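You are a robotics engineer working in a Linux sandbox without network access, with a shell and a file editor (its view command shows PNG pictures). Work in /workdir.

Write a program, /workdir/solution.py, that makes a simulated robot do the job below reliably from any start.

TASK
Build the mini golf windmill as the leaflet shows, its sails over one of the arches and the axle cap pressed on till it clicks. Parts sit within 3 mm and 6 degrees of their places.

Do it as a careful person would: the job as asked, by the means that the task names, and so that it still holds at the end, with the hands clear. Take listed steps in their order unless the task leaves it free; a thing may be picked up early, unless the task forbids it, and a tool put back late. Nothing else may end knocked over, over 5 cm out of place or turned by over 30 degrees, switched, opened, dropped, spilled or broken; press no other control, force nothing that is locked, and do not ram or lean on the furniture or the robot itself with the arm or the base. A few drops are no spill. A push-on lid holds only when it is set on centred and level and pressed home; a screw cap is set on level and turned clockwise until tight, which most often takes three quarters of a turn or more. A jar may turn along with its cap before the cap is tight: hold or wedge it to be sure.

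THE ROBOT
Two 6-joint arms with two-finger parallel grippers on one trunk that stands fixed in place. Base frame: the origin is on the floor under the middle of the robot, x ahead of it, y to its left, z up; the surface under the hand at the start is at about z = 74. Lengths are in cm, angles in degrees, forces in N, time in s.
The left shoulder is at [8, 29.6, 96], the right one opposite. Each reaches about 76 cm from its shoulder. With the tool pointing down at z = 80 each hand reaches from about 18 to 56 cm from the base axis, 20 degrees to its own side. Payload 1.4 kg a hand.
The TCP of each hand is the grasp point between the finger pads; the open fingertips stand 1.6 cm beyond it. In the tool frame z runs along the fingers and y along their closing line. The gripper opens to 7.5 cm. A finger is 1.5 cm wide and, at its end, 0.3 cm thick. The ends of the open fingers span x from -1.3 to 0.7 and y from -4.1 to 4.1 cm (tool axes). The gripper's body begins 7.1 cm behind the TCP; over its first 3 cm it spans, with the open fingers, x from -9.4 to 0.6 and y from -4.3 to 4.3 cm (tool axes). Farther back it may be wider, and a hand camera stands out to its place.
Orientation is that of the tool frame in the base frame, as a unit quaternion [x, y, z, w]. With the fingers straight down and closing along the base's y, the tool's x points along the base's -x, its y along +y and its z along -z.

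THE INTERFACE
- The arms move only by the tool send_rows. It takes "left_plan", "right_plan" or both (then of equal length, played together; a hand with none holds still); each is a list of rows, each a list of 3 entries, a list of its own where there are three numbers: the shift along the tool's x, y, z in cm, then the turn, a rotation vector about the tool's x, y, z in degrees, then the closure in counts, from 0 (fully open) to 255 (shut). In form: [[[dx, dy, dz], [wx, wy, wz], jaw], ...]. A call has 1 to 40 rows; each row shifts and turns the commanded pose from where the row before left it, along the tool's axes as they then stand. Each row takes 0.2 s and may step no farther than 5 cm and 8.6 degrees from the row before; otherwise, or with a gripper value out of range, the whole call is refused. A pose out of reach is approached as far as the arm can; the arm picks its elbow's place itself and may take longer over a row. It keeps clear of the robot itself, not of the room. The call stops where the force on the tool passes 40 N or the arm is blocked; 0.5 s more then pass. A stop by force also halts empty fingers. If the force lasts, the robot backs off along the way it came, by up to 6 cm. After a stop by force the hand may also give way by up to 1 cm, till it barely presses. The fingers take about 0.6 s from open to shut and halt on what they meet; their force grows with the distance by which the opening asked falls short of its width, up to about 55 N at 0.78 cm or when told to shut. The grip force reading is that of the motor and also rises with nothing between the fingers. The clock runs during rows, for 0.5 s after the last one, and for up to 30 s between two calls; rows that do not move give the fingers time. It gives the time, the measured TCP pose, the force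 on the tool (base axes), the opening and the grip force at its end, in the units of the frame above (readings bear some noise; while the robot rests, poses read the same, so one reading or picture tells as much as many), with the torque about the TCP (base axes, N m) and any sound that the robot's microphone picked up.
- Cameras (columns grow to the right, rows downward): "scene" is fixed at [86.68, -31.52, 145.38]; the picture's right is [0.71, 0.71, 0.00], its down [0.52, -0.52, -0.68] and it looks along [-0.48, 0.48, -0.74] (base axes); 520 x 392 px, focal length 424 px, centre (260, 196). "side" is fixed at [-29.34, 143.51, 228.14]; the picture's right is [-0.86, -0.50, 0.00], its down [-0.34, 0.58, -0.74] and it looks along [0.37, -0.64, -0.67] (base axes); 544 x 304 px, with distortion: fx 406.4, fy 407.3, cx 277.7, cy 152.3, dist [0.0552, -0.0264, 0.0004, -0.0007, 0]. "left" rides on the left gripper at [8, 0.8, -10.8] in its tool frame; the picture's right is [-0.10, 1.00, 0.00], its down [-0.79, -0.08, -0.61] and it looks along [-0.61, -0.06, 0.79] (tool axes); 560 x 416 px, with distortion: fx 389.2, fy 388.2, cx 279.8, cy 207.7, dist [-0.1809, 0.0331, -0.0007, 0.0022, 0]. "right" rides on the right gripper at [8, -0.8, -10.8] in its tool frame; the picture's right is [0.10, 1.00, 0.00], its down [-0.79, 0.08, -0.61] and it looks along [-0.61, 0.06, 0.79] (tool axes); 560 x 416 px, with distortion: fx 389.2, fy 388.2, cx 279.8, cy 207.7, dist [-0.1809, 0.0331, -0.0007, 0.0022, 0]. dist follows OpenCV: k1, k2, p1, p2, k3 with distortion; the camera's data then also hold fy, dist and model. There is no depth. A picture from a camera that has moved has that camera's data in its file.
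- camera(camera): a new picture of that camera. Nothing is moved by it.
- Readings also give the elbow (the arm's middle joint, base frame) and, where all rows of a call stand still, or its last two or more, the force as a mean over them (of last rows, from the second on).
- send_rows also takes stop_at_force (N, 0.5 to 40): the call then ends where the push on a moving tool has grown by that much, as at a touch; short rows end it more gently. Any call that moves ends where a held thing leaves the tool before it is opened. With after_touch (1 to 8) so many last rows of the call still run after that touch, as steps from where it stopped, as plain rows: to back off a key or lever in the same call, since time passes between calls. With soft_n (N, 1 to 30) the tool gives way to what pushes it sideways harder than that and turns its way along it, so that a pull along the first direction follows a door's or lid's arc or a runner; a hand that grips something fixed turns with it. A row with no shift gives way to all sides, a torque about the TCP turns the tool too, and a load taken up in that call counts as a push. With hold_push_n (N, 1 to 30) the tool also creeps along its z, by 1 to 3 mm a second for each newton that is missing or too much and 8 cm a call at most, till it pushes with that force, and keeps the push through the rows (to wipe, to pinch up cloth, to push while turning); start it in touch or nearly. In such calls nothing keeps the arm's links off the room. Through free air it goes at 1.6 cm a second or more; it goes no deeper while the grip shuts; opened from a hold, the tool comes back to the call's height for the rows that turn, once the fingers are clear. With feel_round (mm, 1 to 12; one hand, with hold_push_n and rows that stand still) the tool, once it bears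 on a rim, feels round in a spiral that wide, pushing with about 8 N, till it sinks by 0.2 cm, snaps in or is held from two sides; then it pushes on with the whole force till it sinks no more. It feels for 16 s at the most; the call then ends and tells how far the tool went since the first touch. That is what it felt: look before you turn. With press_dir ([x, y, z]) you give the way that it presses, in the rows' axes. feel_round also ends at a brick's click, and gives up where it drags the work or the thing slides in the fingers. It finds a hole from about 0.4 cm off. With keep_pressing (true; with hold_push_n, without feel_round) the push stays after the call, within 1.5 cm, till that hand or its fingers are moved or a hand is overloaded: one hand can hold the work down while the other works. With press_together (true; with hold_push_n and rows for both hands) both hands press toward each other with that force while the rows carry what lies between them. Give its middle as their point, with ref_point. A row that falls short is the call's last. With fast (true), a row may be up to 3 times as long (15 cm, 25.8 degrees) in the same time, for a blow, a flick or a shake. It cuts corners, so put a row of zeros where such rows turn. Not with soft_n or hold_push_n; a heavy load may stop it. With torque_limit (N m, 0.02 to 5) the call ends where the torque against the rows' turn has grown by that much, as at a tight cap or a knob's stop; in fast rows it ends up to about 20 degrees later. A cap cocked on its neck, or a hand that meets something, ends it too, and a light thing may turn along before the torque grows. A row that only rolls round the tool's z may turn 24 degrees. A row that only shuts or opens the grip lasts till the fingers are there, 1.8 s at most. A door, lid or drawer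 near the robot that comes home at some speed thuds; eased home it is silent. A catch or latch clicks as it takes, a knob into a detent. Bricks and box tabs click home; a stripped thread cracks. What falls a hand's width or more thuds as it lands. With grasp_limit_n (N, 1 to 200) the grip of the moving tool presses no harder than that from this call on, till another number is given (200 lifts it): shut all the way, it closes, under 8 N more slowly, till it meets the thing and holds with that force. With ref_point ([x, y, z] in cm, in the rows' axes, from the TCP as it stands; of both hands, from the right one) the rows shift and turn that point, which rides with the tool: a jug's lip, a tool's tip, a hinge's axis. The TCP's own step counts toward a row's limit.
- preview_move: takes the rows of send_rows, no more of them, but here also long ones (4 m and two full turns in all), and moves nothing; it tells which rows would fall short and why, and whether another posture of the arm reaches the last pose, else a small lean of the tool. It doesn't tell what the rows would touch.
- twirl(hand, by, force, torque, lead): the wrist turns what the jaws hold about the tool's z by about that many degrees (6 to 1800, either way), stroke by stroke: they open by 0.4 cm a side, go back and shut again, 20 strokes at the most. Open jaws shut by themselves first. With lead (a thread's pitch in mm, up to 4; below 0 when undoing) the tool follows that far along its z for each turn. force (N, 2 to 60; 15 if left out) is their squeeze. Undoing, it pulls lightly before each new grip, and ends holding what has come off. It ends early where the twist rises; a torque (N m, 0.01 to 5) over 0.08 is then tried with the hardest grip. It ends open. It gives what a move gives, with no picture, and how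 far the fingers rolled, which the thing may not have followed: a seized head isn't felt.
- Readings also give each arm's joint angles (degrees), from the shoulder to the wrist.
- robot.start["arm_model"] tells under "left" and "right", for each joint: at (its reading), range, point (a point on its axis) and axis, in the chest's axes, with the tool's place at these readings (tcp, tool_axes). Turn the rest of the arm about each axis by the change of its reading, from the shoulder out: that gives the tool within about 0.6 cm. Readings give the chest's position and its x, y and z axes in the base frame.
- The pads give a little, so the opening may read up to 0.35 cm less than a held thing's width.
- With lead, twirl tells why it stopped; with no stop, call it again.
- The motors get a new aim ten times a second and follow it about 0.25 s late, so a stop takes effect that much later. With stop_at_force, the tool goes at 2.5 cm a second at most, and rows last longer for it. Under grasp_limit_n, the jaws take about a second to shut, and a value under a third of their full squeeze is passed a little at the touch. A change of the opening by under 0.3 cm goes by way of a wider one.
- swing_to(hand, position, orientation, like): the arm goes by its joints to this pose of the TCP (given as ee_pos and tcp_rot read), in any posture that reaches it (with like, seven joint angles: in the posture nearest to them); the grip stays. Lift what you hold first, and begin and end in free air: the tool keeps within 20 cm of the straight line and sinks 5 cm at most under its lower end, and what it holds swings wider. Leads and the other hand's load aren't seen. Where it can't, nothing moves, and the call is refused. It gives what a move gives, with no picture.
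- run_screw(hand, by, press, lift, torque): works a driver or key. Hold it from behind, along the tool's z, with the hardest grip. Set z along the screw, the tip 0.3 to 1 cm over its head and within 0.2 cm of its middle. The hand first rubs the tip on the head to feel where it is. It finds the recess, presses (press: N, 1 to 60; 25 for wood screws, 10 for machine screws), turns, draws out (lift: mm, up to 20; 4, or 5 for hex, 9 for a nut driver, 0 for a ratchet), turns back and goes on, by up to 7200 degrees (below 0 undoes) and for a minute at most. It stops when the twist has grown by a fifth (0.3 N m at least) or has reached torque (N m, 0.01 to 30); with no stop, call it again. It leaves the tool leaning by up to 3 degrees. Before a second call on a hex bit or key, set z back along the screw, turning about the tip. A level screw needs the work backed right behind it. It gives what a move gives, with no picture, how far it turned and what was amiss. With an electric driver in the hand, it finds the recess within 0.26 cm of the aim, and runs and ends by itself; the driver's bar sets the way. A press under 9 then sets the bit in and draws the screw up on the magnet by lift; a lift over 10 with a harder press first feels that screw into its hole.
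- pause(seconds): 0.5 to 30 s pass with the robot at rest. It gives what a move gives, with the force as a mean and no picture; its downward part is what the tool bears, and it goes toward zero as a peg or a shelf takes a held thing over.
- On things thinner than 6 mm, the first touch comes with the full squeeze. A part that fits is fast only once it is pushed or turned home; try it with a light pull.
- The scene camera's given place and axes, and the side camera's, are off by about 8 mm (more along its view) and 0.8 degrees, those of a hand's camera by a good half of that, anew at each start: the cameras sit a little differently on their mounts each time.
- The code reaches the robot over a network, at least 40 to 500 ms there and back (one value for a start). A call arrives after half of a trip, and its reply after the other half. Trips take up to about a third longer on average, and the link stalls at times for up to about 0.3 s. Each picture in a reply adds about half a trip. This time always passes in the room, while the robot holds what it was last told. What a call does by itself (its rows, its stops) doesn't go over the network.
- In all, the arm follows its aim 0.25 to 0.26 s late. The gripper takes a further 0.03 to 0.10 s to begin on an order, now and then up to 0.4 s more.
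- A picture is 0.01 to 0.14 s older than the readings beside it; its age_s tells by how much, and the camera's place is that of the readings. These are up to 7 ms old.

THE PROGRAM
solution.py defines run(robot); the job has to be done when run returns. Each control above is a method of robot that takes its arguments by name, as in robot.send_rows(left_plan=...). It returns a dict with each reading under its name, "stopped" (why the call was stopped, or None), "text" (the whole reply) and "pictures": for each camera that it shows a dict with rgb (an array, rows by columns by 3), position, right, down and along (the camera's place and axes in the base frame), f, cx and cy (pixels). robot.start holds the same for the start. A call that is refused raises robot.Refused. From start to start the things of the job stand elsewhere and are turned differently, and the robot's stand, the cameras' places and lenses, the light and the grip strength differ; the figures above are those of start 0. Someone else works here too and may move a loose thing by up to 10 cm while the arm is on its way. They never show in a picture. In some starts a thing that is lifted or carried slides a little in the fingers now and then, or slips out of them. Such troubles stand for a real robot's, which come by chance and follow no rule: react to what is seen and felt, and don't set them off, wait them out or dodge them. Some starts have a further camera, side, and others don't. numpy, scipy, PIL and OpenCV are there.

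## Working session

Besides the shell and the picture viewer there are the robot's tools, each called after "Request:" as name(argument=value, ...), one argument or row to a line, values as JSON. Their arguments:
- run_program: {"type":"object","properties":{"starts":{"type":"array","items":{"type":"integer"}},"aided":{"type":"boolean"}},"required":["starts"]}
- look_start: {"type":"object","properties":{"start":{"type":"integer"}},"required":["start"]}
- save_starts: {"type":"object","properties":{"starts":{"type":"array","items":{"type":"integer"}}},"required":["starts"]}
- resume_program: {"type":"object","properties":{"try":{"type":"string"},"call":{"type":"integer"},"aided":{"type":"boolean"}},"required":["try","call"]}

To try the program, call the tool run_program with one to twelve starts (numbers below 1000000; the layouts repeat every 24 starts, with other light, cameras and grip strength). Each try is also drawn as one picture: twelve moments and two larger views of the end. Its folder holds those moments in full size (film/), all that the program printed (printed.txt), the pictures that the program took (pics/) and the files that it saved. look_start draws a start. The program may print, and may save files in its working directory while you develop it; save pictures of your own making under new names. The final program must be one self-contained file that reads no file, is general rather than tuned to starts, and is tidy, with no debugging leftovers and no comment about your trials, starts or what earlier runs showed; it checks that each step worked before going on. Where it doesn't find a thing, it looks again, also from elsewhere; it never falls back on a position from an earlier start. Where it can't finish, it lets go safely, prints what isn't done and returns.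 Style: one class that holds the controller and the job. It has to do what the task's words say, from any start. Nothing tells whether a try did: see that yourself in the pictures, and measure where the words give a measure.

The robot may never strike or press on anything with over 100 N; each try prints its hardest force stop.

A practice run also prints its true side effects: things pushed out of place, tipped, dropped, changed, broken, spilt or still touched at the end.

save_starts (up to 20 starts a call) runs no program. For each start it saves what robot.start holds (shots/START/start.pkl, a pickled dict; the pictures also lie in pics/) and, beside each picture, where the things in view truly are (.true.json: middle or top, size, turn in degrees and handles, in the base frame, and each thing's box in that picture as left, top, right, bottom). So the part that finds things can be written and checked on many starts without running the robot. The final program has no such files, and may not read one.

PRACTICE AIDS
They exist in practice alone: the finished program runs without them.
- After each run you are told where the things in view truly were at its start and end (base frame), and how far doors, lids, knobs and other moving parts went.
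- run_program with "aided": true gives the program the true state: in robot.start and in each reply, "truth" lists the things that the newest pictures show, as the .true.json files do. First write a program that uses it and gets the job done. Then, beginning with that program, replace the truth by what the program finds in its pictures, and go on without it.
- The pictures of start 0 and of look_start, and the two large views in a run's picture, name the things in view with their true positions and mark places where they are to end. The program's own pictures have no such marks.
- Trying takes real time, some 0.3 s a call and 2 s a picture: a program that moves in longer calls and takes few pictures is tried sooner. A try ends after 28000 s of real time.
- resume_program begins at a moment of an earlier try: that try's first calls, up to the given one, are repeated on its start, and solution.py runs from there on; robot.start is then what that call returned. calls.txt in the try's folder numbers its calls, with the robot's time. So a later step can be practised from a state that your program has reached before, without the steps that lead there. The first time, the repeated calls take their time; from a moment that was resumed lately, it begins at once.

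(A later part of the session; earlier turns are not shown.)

```bash
cd /workdir && cat src/h_class.py
```

```text
# ---------------------------------------------------------------- the job

Trouble = RuntimeError


class WindmillBuilder:
    """Controls both arms and carries out the leaflet's steps."""

    def __init__(self, robot):
        self.robot = robot
        self.rng = np.random.default_rng(0)
        self.arms = {name: make_arm(robot.start, name) for name in ("left", "right")}
        self.fixed = {name: None for name in robot.start["pictures"] if name not in self.arms}
        self.casts, self.clicked, self.setbacks = {}, False, 0
        self.bodies = {body.name: body for body in make_kit()}
        self.stand, self.board, self.base, *self.parts = self.bodies.values()
        self.read(robot.start)

    # ------------------------------------------------------------ moving

    def other(self, arm):
        return self.arms["left" if arm.name == "right" else "right"]

    def read(self, reply):
        self.reply = reply
        for sound in re.findall(r"snap|click|pop", reply.get("heard") or ""):
            self.clicked = sound != "pop" and self.bodies["sail cross"].done
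        for arm in self.arms.values():
            R = Rotation.from_quat(reply[arm.name + "_tcp_rot"]).as_matrix()
            set_motors(arm, solve(arm, inv(arm.chest) @ pose(reply[arm.name + "_ee_pos"], R)))
            arm.width, arm.force = reply[arm.name + "_width"], np.array(reply[arm.name + "_wrist_force"])

    @staticmethod
    def rows(arm, commands):
        """Rows of tool steps for these commands, rounded as the robot rounds them, and their sum."""
        aim, rows = arm.aim, []
        for T in frames(arm, commands)[:, 6]:
            step = inv(aim) @ T
            shift, spin = step[:3, 3].round(2), np.degrees(rotvec(step)).round(2)
            rows.append([shift.tolist(), spin.tolist(), arm.jaw])
            aim = aim @ pose(shift, rot(np.radians(spin)))
        return rows, aim

    def send(self, *plans, **options):
        """Sends each arm, in pairs of arm and commands, through its commands for the motors."""
        for start in range(0, len(plans[1]), 40):
            for arm, commands in zip(plans[::2], plans[1::2]):
                low, high = arm.limits + [[DEGREE], [-DEGREE]]
                low[2] = max(low[2], 18 * DEGREE)  # the elbow stays bent
                chunk = np.clip(commands[start:start + 40], low, high)
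                options[arm.name + "_plan"], aim = self.rows(arm, chunk)
                for change in np.diff([arm.command, *chunk], axis=0):
                    arm.lead = np.clip(arm.lead + change, -FRICTION, FRICTION)
                arm.in_step, arm.aim, arm.command = False, aim, chunk[-1]
            self.read(self.robot.send_rows(**options))
            self.log("send", arm.name, len(chunk), "lag", (arm.command - arm.motors) / DEGREE, "F", arm.force, "w", arm.width, self.reply["stopped"], lvl=2)  #dbg
            hindrance = re.search("out of reach|leant on something", self.reply["text"])
            if self.reply["stopped"] or hindrance:
                raise Trouble(f"a move was hindered: {self.reply['stopped'] or hindrance[0]}")
            for arm in plans[::2]:
                arm.in_step = True

    def follow(self, arm, commands):
        """Sends commands that nothing should resist, and checks that the arm has got there."""
        self.send(arm, commands)
        miss = gap(arm.aim, frames(arm, arm.motors)[6])
        if norm(miss[:3]) > 1.5 or norm(miss[3:]) > 4 * DEGREE:
            self.get_in_step(arm)
            arm.way_out = Z
            raise Trouble(f"the {arm.name} arm fell short")

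    def get_in_step(self, arm):
        """Gives the arm a command in absolute terms, from which later rows are counted."""
        arm.command, arm.aim = arm.motors, frames(arm, arm.motors)[6]
        T = arm.chest @ arm.aim
        self.read(self.robot.swing_to(hand=arm.name, position=T[:3, 3].tolist(),
                                      orientation=Rotation.from_matrix(T[:3, :3]).as_quat().tolist()))
        arm.in_step = True

    def glide(self, arm, goal, speed=4.0):
        """Moves the tool along a straight line, at so many cm a second."""
        d = gap(goal, arm.tool)
        count = int(max(norm(d[:3]) / (0.2 * speed), norm(d[3:]) / (3 * DEGREE))) + 1
        path = joints_for(arm, nudge(arm.tool, np.linspace(0, d, count + 1)[1:]))
        if not np.isfinite(path).all():
            raise Trouble("the straight way is out of reach")
        lag = np.clip(arm.command - arm.motors + take_up(arm, path[-1] - arm.q), -DEGREE, DEGREE)
        self.follow(arm, motors_for(arm, path)[0] + lag)

    def creep(self, arm, goal, point, way, step=0.3, within=np.inf, steer=0.6):
        """Moves a point of the tool to its goal in short steps along `way`, and steers it onto its
        line with the three large joints, which stick least. It ends `within` so much of that line.
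        False if the way was barred."""
        goal, arm.way_out = goal @ pose(point), -way
        for count in range(40):
            miss = gap(goal, arm.tool @ pose(point))
            ahead, aside = miss[:3] @ way, across(miss[:3], way)
            J = jacobian(arm, point)
            lag = J @ (arm.command - arm.motors)
            self.log("  creep", dg(miss), "lag", dg(lag), arm.force, lvl=2)  #dbg
            if lag[:3] @ way > 1.1 or (lag[:3] @ way > 0.4 and -arm.force @ way > 7):
                return False
            if ahead < 0.07 and norm(aside) < within:
                break
            within += 0.005 * (ahead < 0.07)
            stride = ahead if within > 1 else 0.6 * ahead
            stride = np.clip(stride, -0.1 * (ahead < -0.1), max(step, 0.25 * ahead))
            spin = limited(lag[3:] + 0.4 * miss[3:], 1.5 * DEGREE) - lag[3:]
            spin *= ahead > 0.5 and norm(miss[3:]) > 0.4 * DEGREE
            pull, more = across(lag[:3], way), limited(steer * aside, 0.15 + 0.1 * ahead)
            sideways = limited(pull + more, DEGREE * norm(J[:3, 1])) - pull
            spin += limited(J[3:, :3] @ np.linalg.solve(J[:3, :3], sideways), 2.5 * DEGREE * norm(sideways))
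            change = np.linalg.solve(J, np.r_[way * stride + sideways, spin])
            if count == 0:
                change += take_up(arm, np.linalg.solve(J, np.r_[way * ahead, 0, 0, 0]))
            self.send(arm, np.linspace(arm.command, arm.command + change, 2 + int(stride / 0.5))[1:])
        return True

    def grip(self, arm, width, **options):
        arm.jaw = int(np.clip(255 * (1 - width / OPENING), 0, 255))
        self.send(arm, np.array([arm.command] * 2), **options)

    def open(self, arm, width=OPENING):
        """Sets the empty fingers to this width, where they have room for it."""
        self.back_off(arm)
        widths = np.linspace(arm.width, min(width, OPENING), 9)[1:]
        if abs(arm.width - widths[-1]) > 0.15:
            if any(self.room(arm, arm.q[None], each) < 0.7 for each in widths):
                self.withdraw(arm)
            self.grip(arm, width)

    # ------------------------------------------------------------ planning moves

    def surroundings(self):
        """The table, the leaflet's easel and the robot's stand."""
        return [box((-99, 99), (-99, 99), (-50, 0)),
                box((0, 30), (-25, 25), (-20, 32)) @ inv(pose(17 * X, turn(Y, 28.8))),
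                hulls_of(self.stand)[0]]

    def obstacles(self, *without):
        """The surroundings and every thing whose place is known."""
        without += tuple(arm.held for arm in self.arms.values())
        return self.surroundings() + [h for body in self.bodies.values()
                                      if body.T is not None and body not in without for h in hulls_of(body)]

    @staticmethod
    def clutter():
        """The table beyond the board's ends, where other things may lie."""
        heap = np.array([[x, y, z] for x in (-15, 35) for y, z in ((29, 0), (29, 2), (35, 8), (70, 8))])
        return [hull(heap), hull(heap * [1, -1, 1])]

    def load(self, arm):
        points = apply(arm.grip, arm.held.shape.points) if arm.held else np.zeros((0, 3))
        return points[::len(points) // 120 + 1]

    def room(self, arm, q, width):
        """The spare room round the arm in each of these postures."""
        other = self.other(arm)
        hulls = self.obstacles() + arm_hulls(other, other.q, other.width)
        return clearance(arm, q, width, hulls, self.load(arm))[0]

    def route(self, arm, goal, margin, direct):
        """Postures between which the arm can go to the goal in straight lines of its joints, with
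        this margin on its way, and in a single line only if `direct`. None if there are none."""
        other = self.other(arm)
        hulls = self.obstacles() + self.clutter() + arm_hulls(other, other.q, other.width)

        def room(q):
            return clearance(arm, q, arm.width, hulls, self.load(arm))[0]

        nodes = ends = np.array([arm.q, goal])
        room_at_ends = room(ends)

        @functools.cache
        def clear(i, k):
            line = np.linspace(nodes[i], nodes[k], int(norm(nodes[k] - nodes[i]) / (2 * DEGREE)) + 3)
            need = (room_at_ends - 0.1 + 5 * norm(line[:, None] - ends, axis=2)).min(1).clip(None, margin)
            return all((room(line[some]) > need[some]).all() for some in (slice(1, None, 5), slice(None)))

        if direct and clear(0, 1):
            return ends
        middles = tool_at(arm, arm.q + self.rng.uniform(-0.3, 1.3, (300, 1)).clip(0, 1) * (goal - arm.q))
        sizes = self.rng.uniform(0.3, 1.1, (300, 1))
        vias = joints_for(arm, shifted(middles, sizes * self.rng.normal([-3, 0, 9], [7, 8, 6], (300, 3))))
        vias = vias + sizes ** 3 * self.rng.normal(0, [0, 0, 0, 0.3, 0.3, 0.3], vias.shape)
        vias = vias[strain(arm, vias) < 0.7 + strain(arm, ends).clip(None, 1).max()]
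        nodes = np.vstack([ends, vias[room(vias) > margin + 0.4][:100]])
        lengths = norm((nodes[:, None] - nodes) * [2, 2, 2, 1, 1, 0.5], axis=2) + 0.3
        lengths[:2, :2] = np.inf
        for _ in range(400):
            before, path = dijkstra(lengths, indices=0, return_predecessors=True)[1], [1]
            while path[0] > 0:
                path.insert(0, before[path[0]])
            if path[0] < 0:
                break
            blocked = next((edge for edge in zip(path, path[1:]) if not clear(*sorted(edge))), None)
            if not blocked:
                return nodes[path]
            lengths[blocked] = lengths[blocked[::-1]] = np.inf
        return None

    @staticmethod
    def paced(arm, stops):
        """Commands for the motors that lead through these postures, slowing down at each."""
        path = []
        for a, b in zip(stops, stops[1:]):
            poses = tool_at(arm, np.linspace(a, b, 11))
            steps = inv(poses[:-1]) @ poses[1:]
            count = 3 + int(10 * max(norm(steps[:, :3, 3], axis=1).max() / 3.2,
                                     norm(rotvec(steps), axis=1).max() / (6 * DEGREE)))
            pace = np.minimum(3, 1 + np.minimum(np.arange(count), np.arange(count)[::-1])).cumsum()
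            path += list(a + np.outer(pace / pace[-1], b - a))
        return motors_for(arm, np.array(path))[0]

    def is_allowed(self, arm, commands):
        """Asks the robot whether the arm can follow these commands."""
        sketch = self.rows(arm, commands[::-(len(commands) // 40 + 1)][::-1])[0]
        preview = self.robot.preview_move(**{arm.name + "_plan": sketch})["text"]
        if "every row is in reach" not in preview: self.log("PREVIEW", preview[:400])  #dbg
        return "every row is in reach" in preview

    def travel(self, arm, goal):
        """Goes to a posture through free air. An idle other arm makes way if need be."""
        if not np.isfinite(goal).all():
            raise Trouble(f"the {arm.name} arm's goal is out of reach")
        self.back_off(arm)
        direct = True
        for margin in (1.8, 1.8, 1.8, 1.2, 1.2, 1.2, 0.7, 0.7):
            stops = self.route(arm, goal, margin, direct)
            direct &= stops is None
            if stops is not None and self.is_allowed(arm, commands := self.paced(arm, stops)):
                self.log("travel", arm.name, margin, len(stops) - 1, len(commands), goal / DEGREE, tool_at(arm, goal)[:3, 3])  #dbg
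                return self.follow(arm, commands)
            if not self.other(arm).held and goal is not arm.home:
                self.withdraw(self.other(arm))
        arm.in_step = False
        raise Trouble(f"the {arm.name} arm has no free way")

    def viewpoint(self, arm, target, prefer, distances=(26, 33), avoid=()):
        """A posture from which the hand's camera sees the target. `prefer` gives a cost for each
        direction from the target to the camera."""
        grid = np.meshgrid(np.arange(0, 360, 20), [10, 22, 35, 50, 65, 80], np.arange(-120, 121, 30), distances)
        azimuth, elevation, roll, away = (g.ravel() + self.rng.uniform(-2, 2, g.size) for g in grid)
        sight = turn(Z, azimuth) @ turn(Y, 90 + elevation) @ turn(Z, roll)
        R, back = sight @ turn(Y, 28), -sight[:, :, 2]
        q = joints_for(arm, pose(target + back * away[:, None] - R @ arm.mount[:3, 3], R))
        cost = strain(arm, q) + prefer(back) + 0.015 * away + 0.08 * np.nan_to_num(norm(q - arm.q, axis=1))
        best = np.argsort(cost)[:min(600, np.isfinite(cost).sum())]
        if len(best):
            other = self.other(arm)
            hulls = self.obstacles() + arm_hulls(other, other.q, other.width) + list(avoid)
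            room = clearance(arm, q[best], arm.width, hulls + self.clutter(), self.load(arm))[0]
            for i in best[room > 3]:
                if not screened(target + back[[i]] * 7, target + back[i] * away[i], hulls)[0]:
                    return q[i]
        raise Trouble(f"the {arm.name} hand has no place to look from")

    # ------------------------------------------------------------ looking

    def known(self):
        return [body for body in self.bodies.values() if not body.lost]

    def holder(self, part):
        return next((arm for arm in self.arms.values() if arm.held is part), None)

    def riders(self, body):
        """The fitted parts that move along with the body."""
        return [rider for part in self.parts if part.done and part.on == body.name
                for rider in [part] + self.riders(part)]

    def picture(self, name):
        view = make_view(name, self.robot.camera(camera=name)["pictures"][name], self.casts.get(name, 0))
        arm = self.arms.get(name)
        if arm:
            view.T, terms = arm.tool @ arm.mount, camera_terms(arm)
            view.cov = terms @ arm.cov @ terms.T + spread(0.025, 0.09)
        elif self.fixed[name]:
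            view.T, view.cov = self.fixed[name].T, self.fixed[name].cov + spread(0.03, 0.02)
        robot = [h for each in self.arms.values() for h in arm_hulls(each, each.q, each.width, loaded=False)]
        view.screens = [h @ view.T for h in robot + (hulls_of(self.stand) if arm else [])]
< truncated lines 281-288 >
            points = points[sees(view, points, self.known())]
            if len(points) > 40:
                tones = np.median(sample(view.tones, project(view, points)), 0)
                casts.append(tones - COLOURS[colour][:3])
        if len(casts) == 2:
            self.casts[view.name] = np.mean(casts, 0)
            view.tones -= self.casts[view.name]

    def calibrate(self, arm, view):
        """Finds how the camera sits on its mount from the outline of the open fingers."""
        own = Record(**{**vars(view), "T": arm.mount, "cov": arm.cov[30:, 30:] + spread(0.04, 0.1),
                        "screens": []})
        before = own.cov
        fingers = Record(name="fingers", shape=finger_shape(arm.side, arm.width), T=pose(),
                         cov=spread(0.002, 0.01))
        fit([own], [fingers], seek=[own])
        self.log("mount", arm.name, round(own.share, 2), dg(gap(own.T, arm.told_mount)))  #dbg
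        if own.share > 0.85:
            learn(arm, np.eye(36)[30:], before, gap(own.T, arm.mount), own.cov)
        return own.share > 0.85

    def look(self, *names, seek=(), again=False):
        """Takes pictures and fits the cameras, the mill and the held part to them. The things in
        `seek` are fitted too, and may be as far off as their covariances say."""
        self.read(self.robot.pause(seconds=0.5))
        views, bodies = [self.picture(name) for name in names], self.known()
        self.board.cov = spread(0.002, 0.005)
        moving = [body for body in bodies if body.done or body in seek or self.holder(body)]
        for body in moving:
            body.riders = self.riders(body)
            body.cov = body.cov + spread(*PLAY.get(body.kind, (0.03, 0.3)), body.T)
        for thing in views + bodies:
            thing.prior = thing.T, thing.cov
        ties = [(part, body) for body in bodies for part in bodies
                if part.done and part.on == body.name and body is not self.base]
        fit(views, bodies, seek=views + list(seek), ties=ties)
        for view in views: self.log("look", view.name, "%.2f of %d" % (view.share, view.expected), dg(gap(view.T, view.prior[0])), view=view)  #dbg
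        self.log("   ", " ".join("%s %.2f/%d" % (b.name[:2] + b.kind[:4], b.share, b.expected) for b in bodies if b.expected > 3))  #dbg
        doubted = [view for view in views if view.name in self.arms and view.share < 0.8 and view.expected > 20]
        if doubted and not again:
            for view in doubted:
                loosen(self.arms[view.name])
            for body in bodies:
                body.T, body.cov = body.prior
            self.follow_board()
            return self.look(*names, seek=seek, again=True)
        for body in bodies:
            if body not in moving or (body.share < 0.5 and body.expected > 5):
                body.T, body.cov = body.prior[0], AT_REST
                if body.done and (support := self.bodies.get(body.on)) in bodies:
                    body.T = support.T @ inv(support.prior[0]) @ body.T
        views = [view for view in views if view.share > 0.55 and view.expected > 20]
        for view in views:
            self.adopt(view)
        for arm in self.arms.values():
            if arm.held:
                arm.grip = inv(arm.tool) @ arm.held.T
        sails = self.bodies["sail cross"]
        if views and sails in moving and not self.holder(sails) and sails.share < 0.7 and sails.expected > 60:
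            self.recognise(sails, views, sails.T @ spins(48)[:12])  # they turn freely
        return views

    def adopt(self, view):
        """Takes over what a fitted view tells about its camera."""
        if view.name not in self.casts:
            self.balance(view)
        if view.name in self.fixed:
            self.fixed[view.name] = view
        else:
            arm, (T, cov) = self.arms[view.name], view.prior
            held, arm.held = arm.held, None
            learn(arm, camera_terms(arm), cov, gap(view.T, T), view.cov)
            arm.held = held

    def look_at(self, arm, target, direction=Z, distances=(33, 40)):
        self.open(arm)
        self.travel(arm, self.viewpoint(arm, target, lambda back: 3 * (1 - back @ unit(direction)), distances))
        return self.look(arm.name)

    def ground(self, xy):
        """The height of the table, or of the board, rack, base or deck over it, at each place."""
        height = np.zeros(len(xy))
        for body in self.known():
            local = apply(inv(body.T), np.c_[xy, height])[:, :2]
            for solid in body.shape.solids[:{"board": None, "base": 1, "deck": 1}.get(body.kind, 0)]:
                inside = ((local > solid.outline.min(0)) & (local < solid.outline.max(0))).all(1)
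                height[inside] = body.T[2, 3] + solid.high
        return height

    def try_pose(self, part, views, T, cov):
        """Fits a copy of the part to the views, from this pose on."""
        trial, others = make_body("trial", part.kind, T), [body for body in self.known() if body is not part]
        for _ in range(2):
            trial.cov = cov
            fit([Record(**vars(view)) for view in views], [trial], others, seek=[trial])
        in_the_open = distance(apply(trial.T, [part.shape.middle]), self.surroundings())[0] > -0.8
        trial.share *= in_the_open and trial.expected > min(11 * part.shape.radius, 60)
        return trial

    def recognise(self, part, views, hints):
        """Searches the views for the part near each of these poses."""
        tried = [self.try_pose(part, views, T, spread([0.3, 0.3, 0.6], 3, T)) for T in hints]
        self.log("hints", part.name, *["| %s %.2f/%d" % (t.T[:3, 3].round(1), t.share, t.expected) for t in tried])  #dbg
        best = max(tried, key=lambda trial: trial.share, default=None)
        if best and best.share > 0.75:
            part.T, part.cov, part.share, part.lost = best.T, best.cov, best.share, False

    def guesses(self, part, views, turns, xy, margin):
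        """The poses of the part, resting on the ground in these turns and with its middle over these
        places, that the views resemble most, each after its score."""
        others, shape, guesses = self.known(), part.shape, []
        for view in views:
            view.clear = clearings(view, others)
        for R in turns:
            points = (shape.points - shape.middle) @ R.T
            height = -points[:, 2].min()
            feet = points[points[:, 2] < 0.1 - height, :2]
            feet = (feet[np.r_[feet.argmin(0), feet.argmax(0)]] + feet.mean(0)) / 2
            spots = np.c_[xy, np.max([self.ground(xy + foot) for foot in feet], 0) + height]
            spots = spots[distance(spots, self.obstacles(part)) > 0.5 * min(height, 1)]
            total, weight = np.zeros(len(spots)), np.full(len(spots), 0.15)
            for view in views:
                here = sees(view, spots + 0.5 * height * Z, others)
                sharpness = np.minimum(1, view.focal[0] / norm(spots[here] - view.T[:3, 3], axis=1) / 10)
                total[here] += sharpness * resemblance(view, shape, R, spots[here] - R @ shape.middle, margin)
                weight[here] += sharpness
            scores = total / weight
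            guesses += [(scores[i], pose(spots[i] - R @ shape.middle, R)) for i in np.argsort(-scores)[:60]]
        return sorted(guesses, key=lambda guess: -guess[0])

    def sweep(self, part, views, turns, middle, half, margin, tries):
        """Searches an area for the part in these turns, and fits so many of the best guesses."""
        xy = np.stack(np.meshgrid(*(m + np.arange(-h, h, 1.5 * margin) for m, h in zip(middle, half))), -1)
        centre, size, tried = pose(part.shape.middle), part.shape.radius, []
        for score, T in self.guesses(part, views, turns, xy.reshape(-1, 2), margin):
            if all(norm(gap(T @ centre, trial.T @ centre)[:3]) > 1.5 for trial in tried):
                tried.append(self.try_pose(part, views, T, spread([margin, margin, 0.5 * margin + 0.1], 7)))
                tried[-1].score = score
                if len(tried) == tries or (tried[-1].share > 0.9 and tried[-1].expected > 20 * size):
                    break
        self.log("detect", part.name, *["| %s %.2f %.2f/%d" % (t.T[:3, 3].round(1), t.score, t.share, t.expected) for t in tried])  #dbg
        best = max(tried, key=lambda trial: trial.share + trial.score, default=None)
        if best and best.share > 0.5 and best.score > 0.2:
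            if best.share < 0.88:  # it may lean on something
                tilts = np.c_[np.zeros((6, 3)), turn(Z, np.arange(6) * 60) @ X * min(0.45, 1.3 / size)]
                leaning = shifted(nudge(best.T @ centre, tilts), 0.3 * Z) @ inv(centre)
                tried = [self.try_pose(part, views, T, spread(margin, 7)) for T in leaning]
                best = max(tried + [best], key=lambda trial: trial.share)
                self.log("leaning", *["| %s %.2f/%d" % (t.T[:3, 3].round(1), t.share, t.expected) for t in tried])  #dbg
            if best.share > 0.8:
                part.T, part.cov, part.lost = best.T, best.cov, False

    def detect(self, part, views, hints=(), middle=(0, 0), half=(24, 38)):
        """Searches the views for a lost part: at the hinted poses, then in each way that it can lie."""
        if not views:
            raise Trouble("the pictures don't show the work place")
        self.recognise(part, views, hints)
        margin = np.clip(0.12 * part.shape.radius, 0.22, 0.55)
        for rest in part.rests:
            if part.lost:
                period = PERIOD.get(part.kind, 1) if abs(rest[2, 2]) > 0.9 else 360 / (1 + part.round)
                angles = np.arange(-period / 2, period / 2, np.degrees(2 * margin / part.shape.radius))
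                self.sweep(part, views, turn(Z, angles) @ rest, middle, half, margin, 5)

    def find_board(self):
        """Lays the world frame on the board as a fixed camera sees it."""
        xy = np.array(list(itertools.product(np.arange(24, 62, 1.3), np.arange(-26, 26, 1.3))))
        spots, turns = np.c_[xy, np.full(len(xy), TABLE)], turn(Z, np.arange(-16, 17, 4))
        views, trials = [self.picture(name) for name in self.fixed], []
        for view in views:
            scores = np.array([resemblance(view, SHAPES["board with base"], R, spots, 1.0) for R in turns])
            best = np.unravel_index(scores.argmax(), scores.shape)
            trial = make_body("board", "board with base", pose(spots[best[1]], turns[best[0]]))
            for _ in range(2):
                trial.cov = spread(1.2, [0.8, 0.8, 2.5])
                racked = [make_body(p.name, p.kind, trial.T @ p.T) for p in self.parts if p.T is not None]
                fit([Record(**{**vars(view), "cov": spread(0.01, 0.01)})], [trial], racked, seek=[trial])
            self.log("board", view.name, trial.T[:3, 3], rotvec(trial.T) / DEGREE, "%.2f %.2f/%d" % (scores.max(), trial.share, trial.expected))  #dbg
            trials.append(trial)
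        best = max(trials, key=lambda trial: (trial.share - 0.5) * trial.expected)
        if best.share < 0.6 or best.expected < 40:
            return False
        for view in views:
            view.cov, self.fixed[view.name] = spread(1.3, 0.8), view
        self.stand.T, self.stand.cov = pose(), spread([1.5, 1.5, 0.1], [0.05, 0.05, 0.8])
        self.move_world(best.T, TABLE)
        return True

    def off_board(self):
        """The robot's stand and the parts that lie on the table."""
        return [self.stand] + [part for part in self.parts
                               if part.T is not None and (abs(part.T[:2, 3]) > BOARD_HALF).any()]

    def move_world(self, board, level=0.0):
        """Moves the world frame under this pose of the board. What lies on the board goes along."""
        world = inv(pose([*board[:2, 3], level], rot(Z * rotvec(board))))
        for thing in [*self.fixed.values(), *self.off_board()]:
            thing.T = world @ thing.T
        for arm in self.arms.values():
            arm.base = world @ arm.base
            set_motors(arm, arm.motors)

    def follow_board(self):
        """Checks with the fixed cameras whether the board has been shifted, and allows for that."""
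        views = [self.picture(name) for name in self.fixed]
        aboard = [body for body in self.known() if body not in self.off_board() and not self.holder(body)]
        for view in views:
            swing = np.r_[np.cross(Z, view.T[:3, 3]), Z] * 2 * DEGREE
            cov = view.cov + spread([1.2, 1.2, 0], 0) + np.outer(swing, swing)
            for _ in range(2):
                view.cov = cov
                fit([view], [make_body(body.name, body.kind, body.T) for body in aboard], seek=[view])
        for view in views: self.log("BOARD", view.name, dg(gap(self.fixed[view.name].T @ inv(view.T), pose()))[[0, 1, 5]], "%.2f/%d" % (view.share, view.expected))  #dbg
        best = max(views, key=lambda view: (view.share - 0.5) * view.expected)
        board = self.fixed[best.name].T @ inv(best.T)
        shift = norm(board[:2, 3]) + BOARD_HALF[1] * abs(rotvec(board)[2])
        if best.share > 0.75 and best.expected > 100 and shift > 0.5:
            self.log("BOARD MOVED", shift, lvl=0)  #dbg
            self.move_world(board)
            for arm in self.arms.values():
                arm.cov[24:30, 24:30] += spread([0.15, 0.15, 0], [0, 0, 0.2])

    def scan(self, lean=0.0):
        """Views of the whole work place from all cameras, the hands leaning by chance so much."""
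        empty = [arm for arm in self.arms.values() if not arm.held]
        for arm in empty:
            self.withdraw(arm)
        views = self.look(*self.fixed, seek=[self.stand])
        for arm in empty:
            for target, direction in (([2, 10, 0], [-0.3, 0.1, 1]), ([-11, 4, 0], [0.1, 0.3, 1]),
                                      ([-8, 25, 0], [0, -0.1, 1]), ([9, 24, 0], [-0.6, 0.2, 1])):
                mirror, seen = np.array([1, arm.side, 1]), []
                direction = direction * mirror + self.rng.normal(0, [lean, lean, 0])
                with contextlib.suppress(Trouble):
                    seen = self.look_at(arm, target * mirror, direction)
                if seen and arm.calibrations < 3:
                    arm.calibrations += self.calibrate(arm, seen[0])
                views += seen
            self.withdraw(arm)
        return views

    def survey(self):
        """Finds the board, calibrates both hands on it and finds the loose parts."""
        if not self.find_board():
            raise Trouble("the work board was not found")
        views = self.scan()
        for name in ("sail cross", "deck", "tube", "cap", "spacer"):
            self.detect(self.bodies[name], views)

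    @staticmethod
    def is_withdrawn(arm):
        return norm(arm.q - arm.home) < 8 * DEGREE

    def withdraw(self, arm):
        """Takes the hand up and to its own side."""
        if not self.is_withdrawn(arm):
            self.travel(arm, arm.home)
```

```bash
cd /workdir && head -c 28000 src/i_job.py
```

```text
    def look_around(self, spot):
        """Views of a spot from three sides, taken by the nearest empty hand."""
        arm = min(self.arms.values(),
                  key=lambda arm: (bool(arm.held), norm(apply(arm.base, arm.links[0]) - spot)))
        if not self.other(arm).held:
            self.withdraw(self.other(arm))
        views = []
        for direction in self.rng.normal([[-0.3, -0.7, 1], [-1, 0, 1], [-0.3, 0.7, 1]], 0.12):
            with contextlib.suppress(Trouble):
                views += self.look_at(arm, spot, direction)
        return views or self.look(*self.fixed)

    def search(self, part):
        """Looks for a part: where it was, below that place and on its way to its seat first, then
        round about, also as it would lean on something, and then everywhere."""
        last, part.lost = part.T, True
        hints = [] if last is None else list(shifted(last, np.outer(np.arange(0, max(last[2, 3], 1), 1.2), -Z)))
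        if part.origin is not None:
            seats, way = self.seats(part)
            for seat in seats[:max(1, len(seats) // len(part.twins))]:
                hints += list(shifted(seat, np.outer(np.arange(0, part.gates[0] + 0.5), -way)))
            hints.append(part.origin)
        if last is not None:
            views = self.look_around(last[:3, 3] * [1, 1, 0.6])
            self.detect(part, views, hints, last[:2, 3], (16, 16))
            if part.lost:
                turns = turn(Z, self.rng.uniform(0, 360, 600)) @ np.resize(part.rests, (600, 3, 3))
                turns = rot(self.rng.normal(0, [0.35, 0.35, 0], (600, 3))) @ turns
                self.sweep(part, views, turns, last[:2, 3], (10, 10), 0.6, 12)
        if part.lost:
            self.detect(part, views := self.scan(lean=0.3), hints)
        if part.lost:
            raise Trouble(f"the {part.name} can't be found")
        part.steady = last is not None and norm(gap(part.T, last)[:3]) < 0.5
        self.tell_ends(part, views)
        self.log("FOUND", part.name, part.T[:3, 3], part.T[2, :3], part.steady, self.tru(part)[:34], lvl=0)  #dbg

    def tell_ends(self, part, views):
        """Turns the cap's pose over if its cork-lined open end is seen where its top should be."""
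        if part.kind == "cap" and part.origin is not None and not self.is_engaged(part):
            vote, others = 0, [body for body in self.known() if body is not part]
            for view, (side, T) in itertools.product(views, [(1, part.T), (-1, part.T @ CAP_OVER)]):
                points = apply(T, np.c_[circle(0, 0, 0.8, 12), np.full(12, CAP_HEIGHT)])
                tones = sample(view.tones, project(view, points))[sees(view, points, others)]
                facing = T[:3, 2] @ unit(view.T[:3, 3] - points[0])
                vote += side * max(facing - 0.25, 0) * np.tanh((tones[:, 1] + 0.42) / 0.15).sum()
            self.log("ends", vote)  #dbg
            if vote > 0.5:
                part.T = part.T @ CAP_OVER

    def inspect(self):
        """Checks that all that has been built is still in its place, and looks for what isn't."""
        built = [body for body in self.bodies.values() if body.done]
        views = self.look_around(np.mean([body.T[:3, 3] for body in built], 0))
        for body in built if views else []:
            before, trial = body.T, self.try_pose(body, views, body.T, spread(0.3, 2))
            self.log("inspect", body.name, "%.2f/%d" % (trial.share, trial.expected), dg(gap(trial.T, before)))  #dbg
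            if trial.expected > 60 and trial.share > 0.7:
                body.T, body.lost = trial.T, False
            elif trial.expected > 60:
                with contextlib.suppress(Trouble):
                    self.search(body)
            if trial.expected > 60 and body is not self.base:
                body.done = not body.lost and self.is_in_place(body)
            body.share = 1.0
            for rider in self.riders(body) if body.done else []:
                rider.T = body.T @ inv(before) @ rider.T
        self.bodies["cap"].done &= abs(self.skew()) < 4 * DEGREE
        self.log("SKEW %.1f" % (self.skew() / DEGREE), lvl=0)  #dbg

    # ------------------------------------------------------------ picking up

    def reach_costs(self, arm, tools, widths, hulls, back):
        """The cost of standing at each of the tool poses, and of coming there from `back`."""
        q, before = joints_for(arm, tools), joints_for(arm, shifted(tools, back))
        cost = strain(arm, q) + 0.5 * strain(arm, before)
        for width in np.unique(widths):
            some = np.isfinite(cost) & (widths == width)
            if some.any():
                room, bulk = np.minimum(clearance(arm, q[some], width, hulls),
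                                        clearance(arm, before[some], width, hulls))
                heap = clearance(arm, q[some], width, self.clutter())[1]
                tightness = np.exp(-bulk.clip(0) / 0.6) + 0.5 * np.exp(-room.clip(0) / 0.15)
                cost[some] += np.where(room < 0, np.inf, tightness + 0.3 * (1 - heap).clip(0))
        return cost

    def seat_of(self, part):
        """Where the part is to end. What goes onto the plain walls follows their top edges."""
        seat = self.bodies[part.on].T @ part.seat
        if part.kind in ("arched wall", "deck"):
            base, first, second = (apply(body.T, WALL_HEIGHT * Z) for body in [self.base] + self.parts[:2])
            return shifted(seat, (first + second) / 2 - base)
        return seat

    def seats(self, part):
        """The equal poses that the part may make for, and the way in which it goes there."""
        seat = self.seat_of(part)
        offset = shifted(part.slant, -part.detour * X) if self.holder(part) else pose()
        return seat @ offset @ part.ends, -seat[:3, 2]

    def seat_costs(self, arm, part, grasps, widths, credit=0.2):
        """The cost of fitting the part: by the way it is let go, by end pose and by grasp. `credit`
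        is the share of the detour that counts toward the arm's reach."""
        seat, hulls, costs = self.seat_of(part), self.obstacles(part), []
        for short, slant, detour, cost in part.releases:
            tools = (seat @ pose(short * Z) @ slant @ part.ends)[:, None] @ grasps
            back = seat[:3, :3] @ [-credit * detour, 0, part.gates[0] + 2 - short]
            costs.append(cost + self.reach_costs(arm, tools, widths + 1.2, hulls, back))
        return np.array(costs)

    def onward_costs(self, part):
        """For each arm, the cost of fitting the part once it is held in each grasp of each twin:
        by that arm itself, by handing it over, or by taking it anew."""
        direct = {name: self.seat_costs(arm, part, part.grasps, part.widths).min((0, 1)) + part.costs
                  for name, arm in self.arms.items()}
        costs, grasps = {}, part.twins[:, None] @ part.grasps
        for name, arm in self.arms.items():
            costs[name] = np.tile(np.minimum(direct[name], NEW_GRASP + part.costs), (len(grasps), 1))
            taker = direct[self.other(arm).name]
            good = np.argsort(taker)[:max(1, (taker < taker.min() + 1.5).sum())]
            for i in good[::len(good) // 8 + 1]:
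                room = hands_apart(grasps, part.widths, part.grasps[i], part.widths[i])
                costs[name] = np.minimum(costs[name], HAND_OVER + taker[i] + part.costs + crowding(room))
        return costs

    def way_up(self, part):
        """The way out of the part's place: straight up, unless its seat or the robot's stand is near."""
        if self.is_engaged(part):
            return -self.seats(part)[1]
        room = distance(part.T[:3, 3] * [1, 1, 0] + 7 * Z, hulls_of(self.stand))
        return unit(Z + X * np.clip(1 - room / 4.5, 0, 0.8))

    def plan_grasp(self, part):
        """The arm and the grasp that suit both the part's place and its seat best. With each setback,
        chance has more of a say."""
        options, grasps, onward = [], part.twins[:, None] @ part.grasps, self.onward_costs(part)
        for arm in self.arms.values():
            pick = self.reach_costs(arm, shifted(part.T, 0.15 * Z) @ grasps, part.widths + 2,
                                    self.obstacles(part), 4.5 * self.way_up(part))
            eyes = apply(part.T @ grasps, [arm.mount[:3, 3]]).reshape(-1, 3)
            blind = screened(eyes, part.T[:3, 3], hulls_of(self.stand)).reshape(pick.shape)
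            cost = pick + onward[arm.name] + 0.4 * blind + 0.25 * self.setbacks * self.rng.random(pick.shape)
            twin, i = np.unravel_index(cost.argmin(), cost.shape)
            options.append((cost.min(), arm, grasps[twin, i], part.widths[i]))
            self.log("plan", part.name, arm.name, "%.2f = %.2f + %.2f" % (cost.min(), pick[twin, i], onward[arm.name][twin, i]), "best %.2f %.2f" % (pick.min(), onward[arm.name].min()), apply(part.grasps[i], PAD), part.grasps[i][:3, 2])  #dbg
        cost, *choice = min(options, key=lambda option: option[0])
        if not np.isfinite(cost):
            raise Trouble(f"no hand can take the {part.name} to its place")
        return choice

    def confirm(self, arm, part, may_be_hidden):
        """Measures anew the part that the hand is about to take."""
        for cameras in ([arm.name], [*self.arms, *self.fixed]):
            part.cov = part.cov + spread([0.2, 0.2, 0.05], [0.5, 0.5, 2])
            self.look(*cameras, seek=[part])
            self.log("confirm", part.name, "%.2f/%d" % (part.share, part.expected), part.T[:3, 3], self.tru(part))  #dbg
            if part.steady or (part.share > 0.65 if part.expected > 12 else may_be_hidden):
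                return
        raise Trouble(f"the {part.name} isn't seen where it was")

    def close_on(self, arm, part, grasp, width):
        """Shuts the fingers on the part, so lightly that it can't jam in its rack. Gives its pose in
        the tool's frame."""
        grip = inv(arm.tool) @ part.T
        self.grip(arm, 0, grasp_limit_n=LIGHT_SQUEEZE)
        self.log("gripped", arm.width, self.reply[arm.name + "_finger_force"], dg(gap(grip, inv(grasp))))  #dbg
        if max(0.3, width - 0.45) < arm.width < width + 0.3:
            return nudge(inv(grasp), gap(grip, inv(grasp)) * [1, 0, 1, 0, 1, 0])
        self.grip(arm, width + 2)
        raise Trouble(f"the fingers missed the {part.name}")

    def pick_up(self, part):
        """Takes hold of the part, and lifts it unless it is already on its way into its seat."""
        arm, grasp, width = self.plan_grasp(part)
        tool, lift = part.T @ grasp, self.way_up(part)
        up = unit(across(lift, tool[:3, 1]))
        above = 1.5 + (apply(part.T, part.shape.points) @ up).max() - (apply(tool, FINGER_TIP) @ up).min()
        self.withdraw(self.other(arm))
        self.open(arm, width + 2)
        self.travel(arm, joints_for(arm, shifted(tool, above * up)))
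        for height, step in ((0.7, 0.5), (0, 0.25)):
            self.confirm(arm, part, may_be_hidden=height == 0)
            if not self.creep(arm, shifted(part.T @ grasp, height * up), PAD, -up, step):
                self.relax(arm)
                if norm(gap(part.T @ grasp, arm.tool)[:3]) > 0.5:
                    raise Trouble(f"the fingers met something on their way to the {part.name}")
        arm.grip = self.close_on(arm, part, grasp, width)
        arm.held, arm.way_out, part.steady, part.detour = part, lift, False, 0
        if not self.is_engaged(part):
            part.origin = part.T if part.origin is None else part.origin
            self.glide(arm, shifted(arm.tool, 4.5 * lift), speed=2.5)
        return arm

    def plan_meeting(self, giver, part):
        """A posture in which to offer the held part, and the grasp with which the other hand takes it.
        None if there are none."""
        taker, grasps = self.other(giver), (part.twins[:, None] @ part.grasps).reshape(-1, 4, 4)
        widths = np.tile(part.widths, len(part.twins))
        cost = self.onward_costs(part)[taker.name].ravel()
        cost += crowding(hands_apart(grasps, widths, inv(giver.grip), giver.width))
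        some = np.argsort(cost + self.rng.random(len(cost)))[:150]
        turns = Rotation.random(3000, random_state=self.rng).as_matrix()
        offers = solve(giver, pose(self.rng.normal([38, 0, 2], [4, 7, 4], (3000, 3)), turns))
        offers = offers[strain(giver, offers) < 0.4]
        offers = offers[clearance(giver, offers, OPENING, self.obstacles(), self.load(giver))[0] > 3]
        tools = (tool_at(giver, offers) @ giver.grip)[:, None] @ grasps[some]
        q = joints_for(taker, np.array([tools, tools @ pose(-5 * Z)]))
        total = cost[some] + strain(taker, q).sum(0) + strain(giver, offers)[:, None]
        for i, k in zip(*np.unravel_index(np.argsort(total, axis=None)[:300], total.shape)):
            hulls = self.obstacles() + arm_hulls(giver, offers[i], giver.width)
            grasp, width = grasps[some[k]], widths[some[k]]
            if total[i, k] < NEW_GRASP and clearance(taker, q[:, i, k], width + 2, hulls)[1].min() > 1:
                self.log("MEET", part.name, total[i, k], offers[i] / DEGREE, q[0, i, k] / DEGREE, apply(grasps[some[k]], PAD), lvl=0)  #dbg
                return offers[i], grasp, width
        return None

    def examine(self, arm, part):
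        """Has the other hand look from the side at how the part lies in the fingers."""
        other = self.other(arm)
        self.open(other)
        self.travel(other, self.viewpoint(other, apply(part.T, part.shape.middle),
                                          lambda back: -2 * abs(back @ arm.tool[:3, 1]) - back[:, 2]))
        self.tell_ends(part, self.measure(arm, part, with_seat=False))
        arm.grip = inv(arm.tool) @ part.T

    def hand_over(self, giver, part, offer, grasp, width):
        """Passes the part to the other hand."""
        taker = self.other(giver)
        self.withdraw(taker)
        self.travel(giver, offer)
        self.examine(giver, part)
        self.open(taker, width + 2)
        self.travel(taker, joints_for(taker, part.T @ grasp @ pose(-5 * Z)))
        for short, step in ((2.8, 0.5), (0.7, 0.4), (0, 0.25)):
            part.cov = spread([0.08, 0.2, 0.08], 0.5, giver.tool)
            self.look(*self.arms, seek=[part])
            self.log("meeting", part.name, "%.2f/%d" % (part.share, part.expected), self.tru(part))  #dbg
            tool = part.T @ grasp @ pose(-short * Z)
            if not self.creep(taker, tool, PAD, tool[:3, 2], step):
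                raise Trouble(f"the fingers met something on their way to the {part.name}")
        taker.grip = self.close_on(taker, part, grasp, width)
        giver.held, giver.way_out, taker.held = None, -giver.tool[:3, 2], part
        self.let_go(giver)
        return taker

    # ------------------------------------------------------------ fitting

    def goal_of(self, part):
        """Of the equal poses in which the part may end, the nearest to its present one."""
        seats, way = self.seats(part)
        goal = seats[norm(gap(seats, part.T)[:, 3:], axis=1).argmin()]
        return goal @ pose(R=rot(Z * part.round * rotvec(inv(goal) @ part.T))), way

    def misfit(self, part, aside=0.0):
        """How far the part's leading end is before its seat and beside its way, and its tilt."""
        goal, way = self.goal_of(part)
        d = gap(part.T @ pose(part.tip), shifted(goal, aside) @ pose(part.tip))
        return np.array([-d[:3] @ way, norm(across(d[:3], way)), norm(d[3:]) / DEGREE])

    def is_engaged(self, part):
        return (self.misfit(part) < [part.gates[0] + 0.3, 1, 20]).all()

    def is_in_place(self, part):
        """Whether a fitted part hasn't come loose again. Those on the axle may slide along it, and
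        can't leave it once the cap has clicked."""
        if part.on == "head":
            return self.clicked or (self.misfit(part) < [1.5, 1, 12]).all()
        return (self.misfit(part) < [0.5, 0.5, 7]).all()

    def is_seated(self, part):
        return (self.misfit(part) < [0.25, 0.3, 5]).all()

    def carry(self, arm, part):
        """Grips the held part firmly, settles how it will be let go, and brings it before its seat.
        Gives the arm that then holds it."""
        for hand_overs in range(4):
            self.grip(arm, 0, grasp_limit_n=SQUEEZE[part.kind])
            engaged = self.is_engaged(part)
            cost = self.seat_costs(arm, part, inv(arm.grip)[None], arm.width, 0.7)
            release, end, _ = np.unravel_index(cost.argmin(), cost.shape)
            part.short, part.slant, detour, _ = part.releases[release]
            self.log("end", part.name, cost.min((1, 2)))  #dbg
            if engaged:
                return arm
            if cost.min() < HAND_OVER + 3 + hand_overs:
                part.detour = detour
                seats, way = self.seats(part)
                tool = shifted(seats[end] @ inv(arm.grip), -way * (part.gates[0] + 2))
                self.withdraw(self.other(arm))
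                self.travel(arm, joints_for(arm, tool))
                return arm
            if not (meeting := self.plan_meeting(arm, part) or self.plan_meeting(arm, part)):
                break
            arm = self.hand_over(arm, part, *meeting)
        self.put_down(arm)
        raise Trouble(f"the {part.name} lay badly in the fingers")

    def watch(self, arm, part, stray):
        """Sets the other hand's camera where it sees from the side how the part goes in, or from
        somewhat elsewhere if it is to `stray`."""
        (goal, way), other = self.goal_of(part), self.other(arm)
        tool = shifted(goal, -way * part.short) @ inv(arm.grip)
        target = apply(goal, part.tip) - way * min(part.gates[0] + 1, 6)
        side = unit(np.cross(way, apply(tool, arm.mount[:3, 3]) - target))
        side = unit(side + 0.6 * stray * unit(across(self.rng.normal(size=3), side)))
        posture = np.where(np.isfinite(joints_for(arm, tool)).all(), joints_for(arm, tool), arm.q)
        self.open(other)
        self.travel(other, self.viewpoint(other, target, lambda back: 3 * (1 - abs(back @ side)),
                                          avoid=arm_hulls(arm, posture, arm.width)))
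        self.log("observer", other.name, unit((other.tool @ other.mount)[:3, 3] - target), "side", side)  #dbg
        self.save(part.name + " again" * bool(stray) + " clicked" * bool(self.clicked))  #dbg
        self.measure(arm, part)

    def measure(self, arm, part, with_seat=True):
        """Measures the held part and its seat with both hands' cameras."""
        grip, support = arm.grip, self.bodies[part.on]
        for doubt in (1, 4):
            part.cov = doubt ** 2 * spread([0.35, 0.15 / doubt, 0.35], [1, 2, 1], arm.tool)
            yielding = with_seat and (support.kind == "head" or doubt > 1)
            sway = doubt * spread([0.3, 0.1, 0.1], [0.4, 0.8, 1]) if yielding else spread(0.06, 0.2)
            support.cov = support.cov + sway
            views = self.look(*self.arms, seek=[part] + [support] * yielding)
            self.log("measure", part.name, "%.2f/%d %.2f/%d" % (part.share, part.expected, support.share, support.expected), dg(gap(part.T @ pose(part.tip), self.goal_of(part)[0] @ pose(part.tip))), "slid", dg(gap(arm.grip, grip)), "on", support.T[:3, 3], self.tru(part))  #dbg
            if min(part.share, support.share if with_seat else 1) > (0.7 if doubt == 1 else 0.55):
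                return views
            arm.grip = grip
        raise Trouble(f"the {part.name} or its seat isn't seen where it should be")

    def advance(self, arm, part, depth, aside=0.0, **pace):
        """Brings the held part to this distance from its seat, and measures it there. False if its
        way was barred; the arm then stops pressing and lets the part come straight again."""
        goal, way = self.goal_of(part)
        tool, tip, free = shifted(goal, aside) @ inv(arm.grip), apply(arm.grip, part.tip), True
        if self.misfit(part)[0] < depth - 0.3:
            self.creep(arm, shifted(tool, -way * depth), tip, -way)
            arm.way_out = -way
        elif not (free := self.creep(arm, shifted(tool, -way * depth), tip, way, **pace)):
            self.log("BARRED", part.name, self.misfit(part))  #dbg
            straight = joints_for(arm, shifted(tool, -way * self.misfit(part)[0]))
            self.relax(arm, motors_for(arm, straight)[0] if np.isfinite(strain(arm, straight)) else arm.motors)
        self.measure(arm, part)
        return free

    def line_up(self, arm, part, gate, aside):
        """Sets the held part straight and centred just before the opening. False if that fails."""
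        if not self.advance(arm, part, gate + 0.7, aside):
            return False
        if self.misfit(part)[2] > 2:
            goal, way = self.goal_of(part)
            self.glide(arm, shifted(goal, -way * (gate + 0.9)) @ inv(arm.grip), speed=1)
            self.measure(arm, part)
        for allowed in (0.08, 0.11, 0.2):
            if not self.advance(arm, part, gate + 0.25, aside, step=0.15, within=0.05):
                break
            if self.misfit(part, aside)[1] < allowed:
                return True
        return False

    def thread(self, arm, part, gate):
        """Leads the held part into the opening that lies this far from its seat. At the axle it aims
        a little high, since a mill that is pushed tips back and so lifts the axle into the hole."""
        for attempt in range(5):
            way = self.seats(part)[1]
            aside = np.clip(0.05 * (attempt - 1), 0, 0.12) * unit(across(self.rng.normal(size=3), way))
            aside += 0.13 * across(Z, way)
            lined_up = self.line_up(arm, part, gate, aside)
            start = shifted(arm.tool, -way * max(gate + 1.5 - self.misfit(part)[0], 0.8))
            if lined_up:
                self.advance(arm, part, gate - 0.6, aside, step=0.18)
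                if self.misfit(part)[0] < gate - 0.3:
                    return
            self.log("RETRY", part.name, gate, self.misfit(part), lvl=0)  #dbg
            self.creep(arm, start, apply(arm.grip, part.tip), -way)
            arm.way_out = -way
            if attempt % 2 == 0:
                self.watch(arm, part, stray=True)
            else:
                self.measure(arm, part)
        raise Trouble(f"the {part.name} doesn't find its way in")

    def skew(self):
        """The turn about the tower that would bring the axle straight over the arch."""
        return rotvec(inv(self.bodies["head"].T) @ self.base.T)[2]

    def straighten(self, arm, part):
        """Turns the head straight by the held part on its axle."""
        head = self.bodies[part.on]
        for allowed in (1.3, 1.8, 2.2):
            if abs(self.skew()) > allowed * DEGREE:
                self.log("STRAIGHTEN", part.name, self.skew() / DEGREE)  #dbg
                move = head.T @ pose(R=rot(Z * self.skew())) @ inv(head.T)
                for body in [head] + self.riders(head):
                    body.T = move @ body.T
                tool = move @ arm.tool
                self.glide(arm, tool, speed=0.6)
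                self.creep(arm, tool, apply(arm.grip, part.tip), self.seats(part)[1], within=0.06)
                self.measure(arm, part)

    def centre(self, arm, part):
        """Moves the seated part plumb over its place on the base, lest the joints' play add up."""
        out, offset = -self.seats(part)[1], across(gap(self.base.T @ part.seat, part.T)[:3], Z)
        self.creep(arm, shifted(arm.tool, offset), PAD, out, within=0.06)
        arm.way_out = out
        self.log("centre", part.name, offset, gap(self.base.T @ part.seat, part.T)[:2])  #dbg

    def relax(self, arm, motors=None):
        """Lets the command fall back to where the arm is, or to these angles, so that it no longer presses."""
        self.send(arm, np.linspace(arm.command, arm.motors if motors is None else motors, 4)[1:])

    @staticmethod
    def push(arm, force):
        """By how much each command has to lead so that the fingertips press with this force."""
        return jacobian(arm, PAD)[:3].T @ force / 100 / STIFFNESS

    def press(self, arm, way):
        """Presses for a moment."""
        self.send(arm, arm.command + np.outer([0.5, 1, 1, 1, 0.5, 0], self.push(arm, way * SEATING_FORCE)))

    def touch(self, arms, tools, width, way, body):
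        """Brings one of the hands, along the way, to the best of these tool poses on the body."""
        options = []
        for arm in arms:
            other = self.other(arm)
            hulls = self.obstacles(body) + (arm_hulls(other, other.q, other.width) if other.held else [])
            cost = self.reach_costs(arm, body.T @ np.array([t[0] for t in tools]), width, hulls, -2 * way)
            cost += [t[2] for t in tools]
            options.append((cost.min(), arm, tools[cost.argmin()][0]))
        cost, arm, tool = min(options, key=lambda option: option[0])
        self.log("touch", body.name, arm.name, cost, tool[:3, 2])  #dbg
        if not np.isfinite(cost):
            raise Trouble(f"no hand can bear on the {body.name}")
        if not self.other(arm).held:
            self.withdraw(self.other(arm))
        self.open(arm, width)
        self.travel(arm, joints_for(arm, shifted(body.T @ tool, -2 * way)))
        self.look(*self.arms)
        self.creep(arm, body.T @ tool, PAD, way, step=0.25)
        return arm

    def squeeze(self, arm, helper, way):
        """Presses both hands toward each other, ever harder till a sound is heard, and eases off."""
        start, end = apply(arm.tool, PAD), apply(helper.tool, PAD)

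        def harder(hand, line):
            aside = across(start - apply(hand.tool, PAD), line)
            steering = np.linalg.solve(jacobian(hand, PAD), np.r_[limited(0.5 * aside, 0.1), 0, 0, 0])
            return hand.command + np.outer([0.5, 1], self.push(hand, 3 * line) + steering)

        for force in range(3, 61, 3):
            self.send(arm, harder(arm, unit(end - start)), helper, harder(helper, unit(start - end)))
            self.log("squeeze", force, arm.force, helper.force, arm.tool[:3, 3], helper.tool[:3, 3])  #dbg
            if self.clicked or -arm.force @ way > 28 or norm(apply(arm.tool, PAD) - start) > 0.6 + 0.02 * force:
                break
        for _ in range(2):
            self.send(arm, np.linspace(arm.command, arm.motors, 4)[1:],
                      helper, np.linspace(helper.command, helper.motors, 4)[1:])
            self.log("squeeze", 0, arm.force, helper.force, arm.tool[:3, 3], helper.tool[:3, 3])  #dbg

    def click_on(self, arm, cap):
        """Presses the cap home while the other hand's shut fingers back the head. Then it draws the
        mill, which the pushes have left leaning, upright again and lets go."""
        head, helper = self.bodies[cap.on], self.other(arm)
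        self.straighten(arm, cap)
        if not self.clicked:
            way = self.seats(cap)[1]
            self.touch([helper], backstops(helper.side), 0, -way, head)
            self.creep(arm, shifted(self.goal_of(cap)[0], -0.2 * way) @ inv(arm.grip), PAD, way, steer=0.3)
            self.squeeze(arm, helper, way)
            self.back_off(helper)
            if not self.clicked:
                raise Trouble("the cap didn't click")
            self.watch(arm, cap, stray=False)
        for _ in range(2):
            self.centre(arm, cap)
            self.measure(arm, cap)
        self.let_go(arm)

    def let_go(self, arm):
        arm.held = None
        self.grip(arm, arm.width + 1.2)
        self.back_off(arm)

    def back_off(self, arm):
        """Draws the hand back the way it came, until it has room."""
        if not arm.in_step:
            self.get_in_step(arm)
        way, arm.way_out = arm.way_out, None
        if way is not None:
            tools = shifted(arm.tool, np.outer(np.arange(12), way))
            q = joints_for(arm, tools)
            count = 1 + np.isfinite(strain(arm, q[1:])).cumprod().sum()
            if co
```

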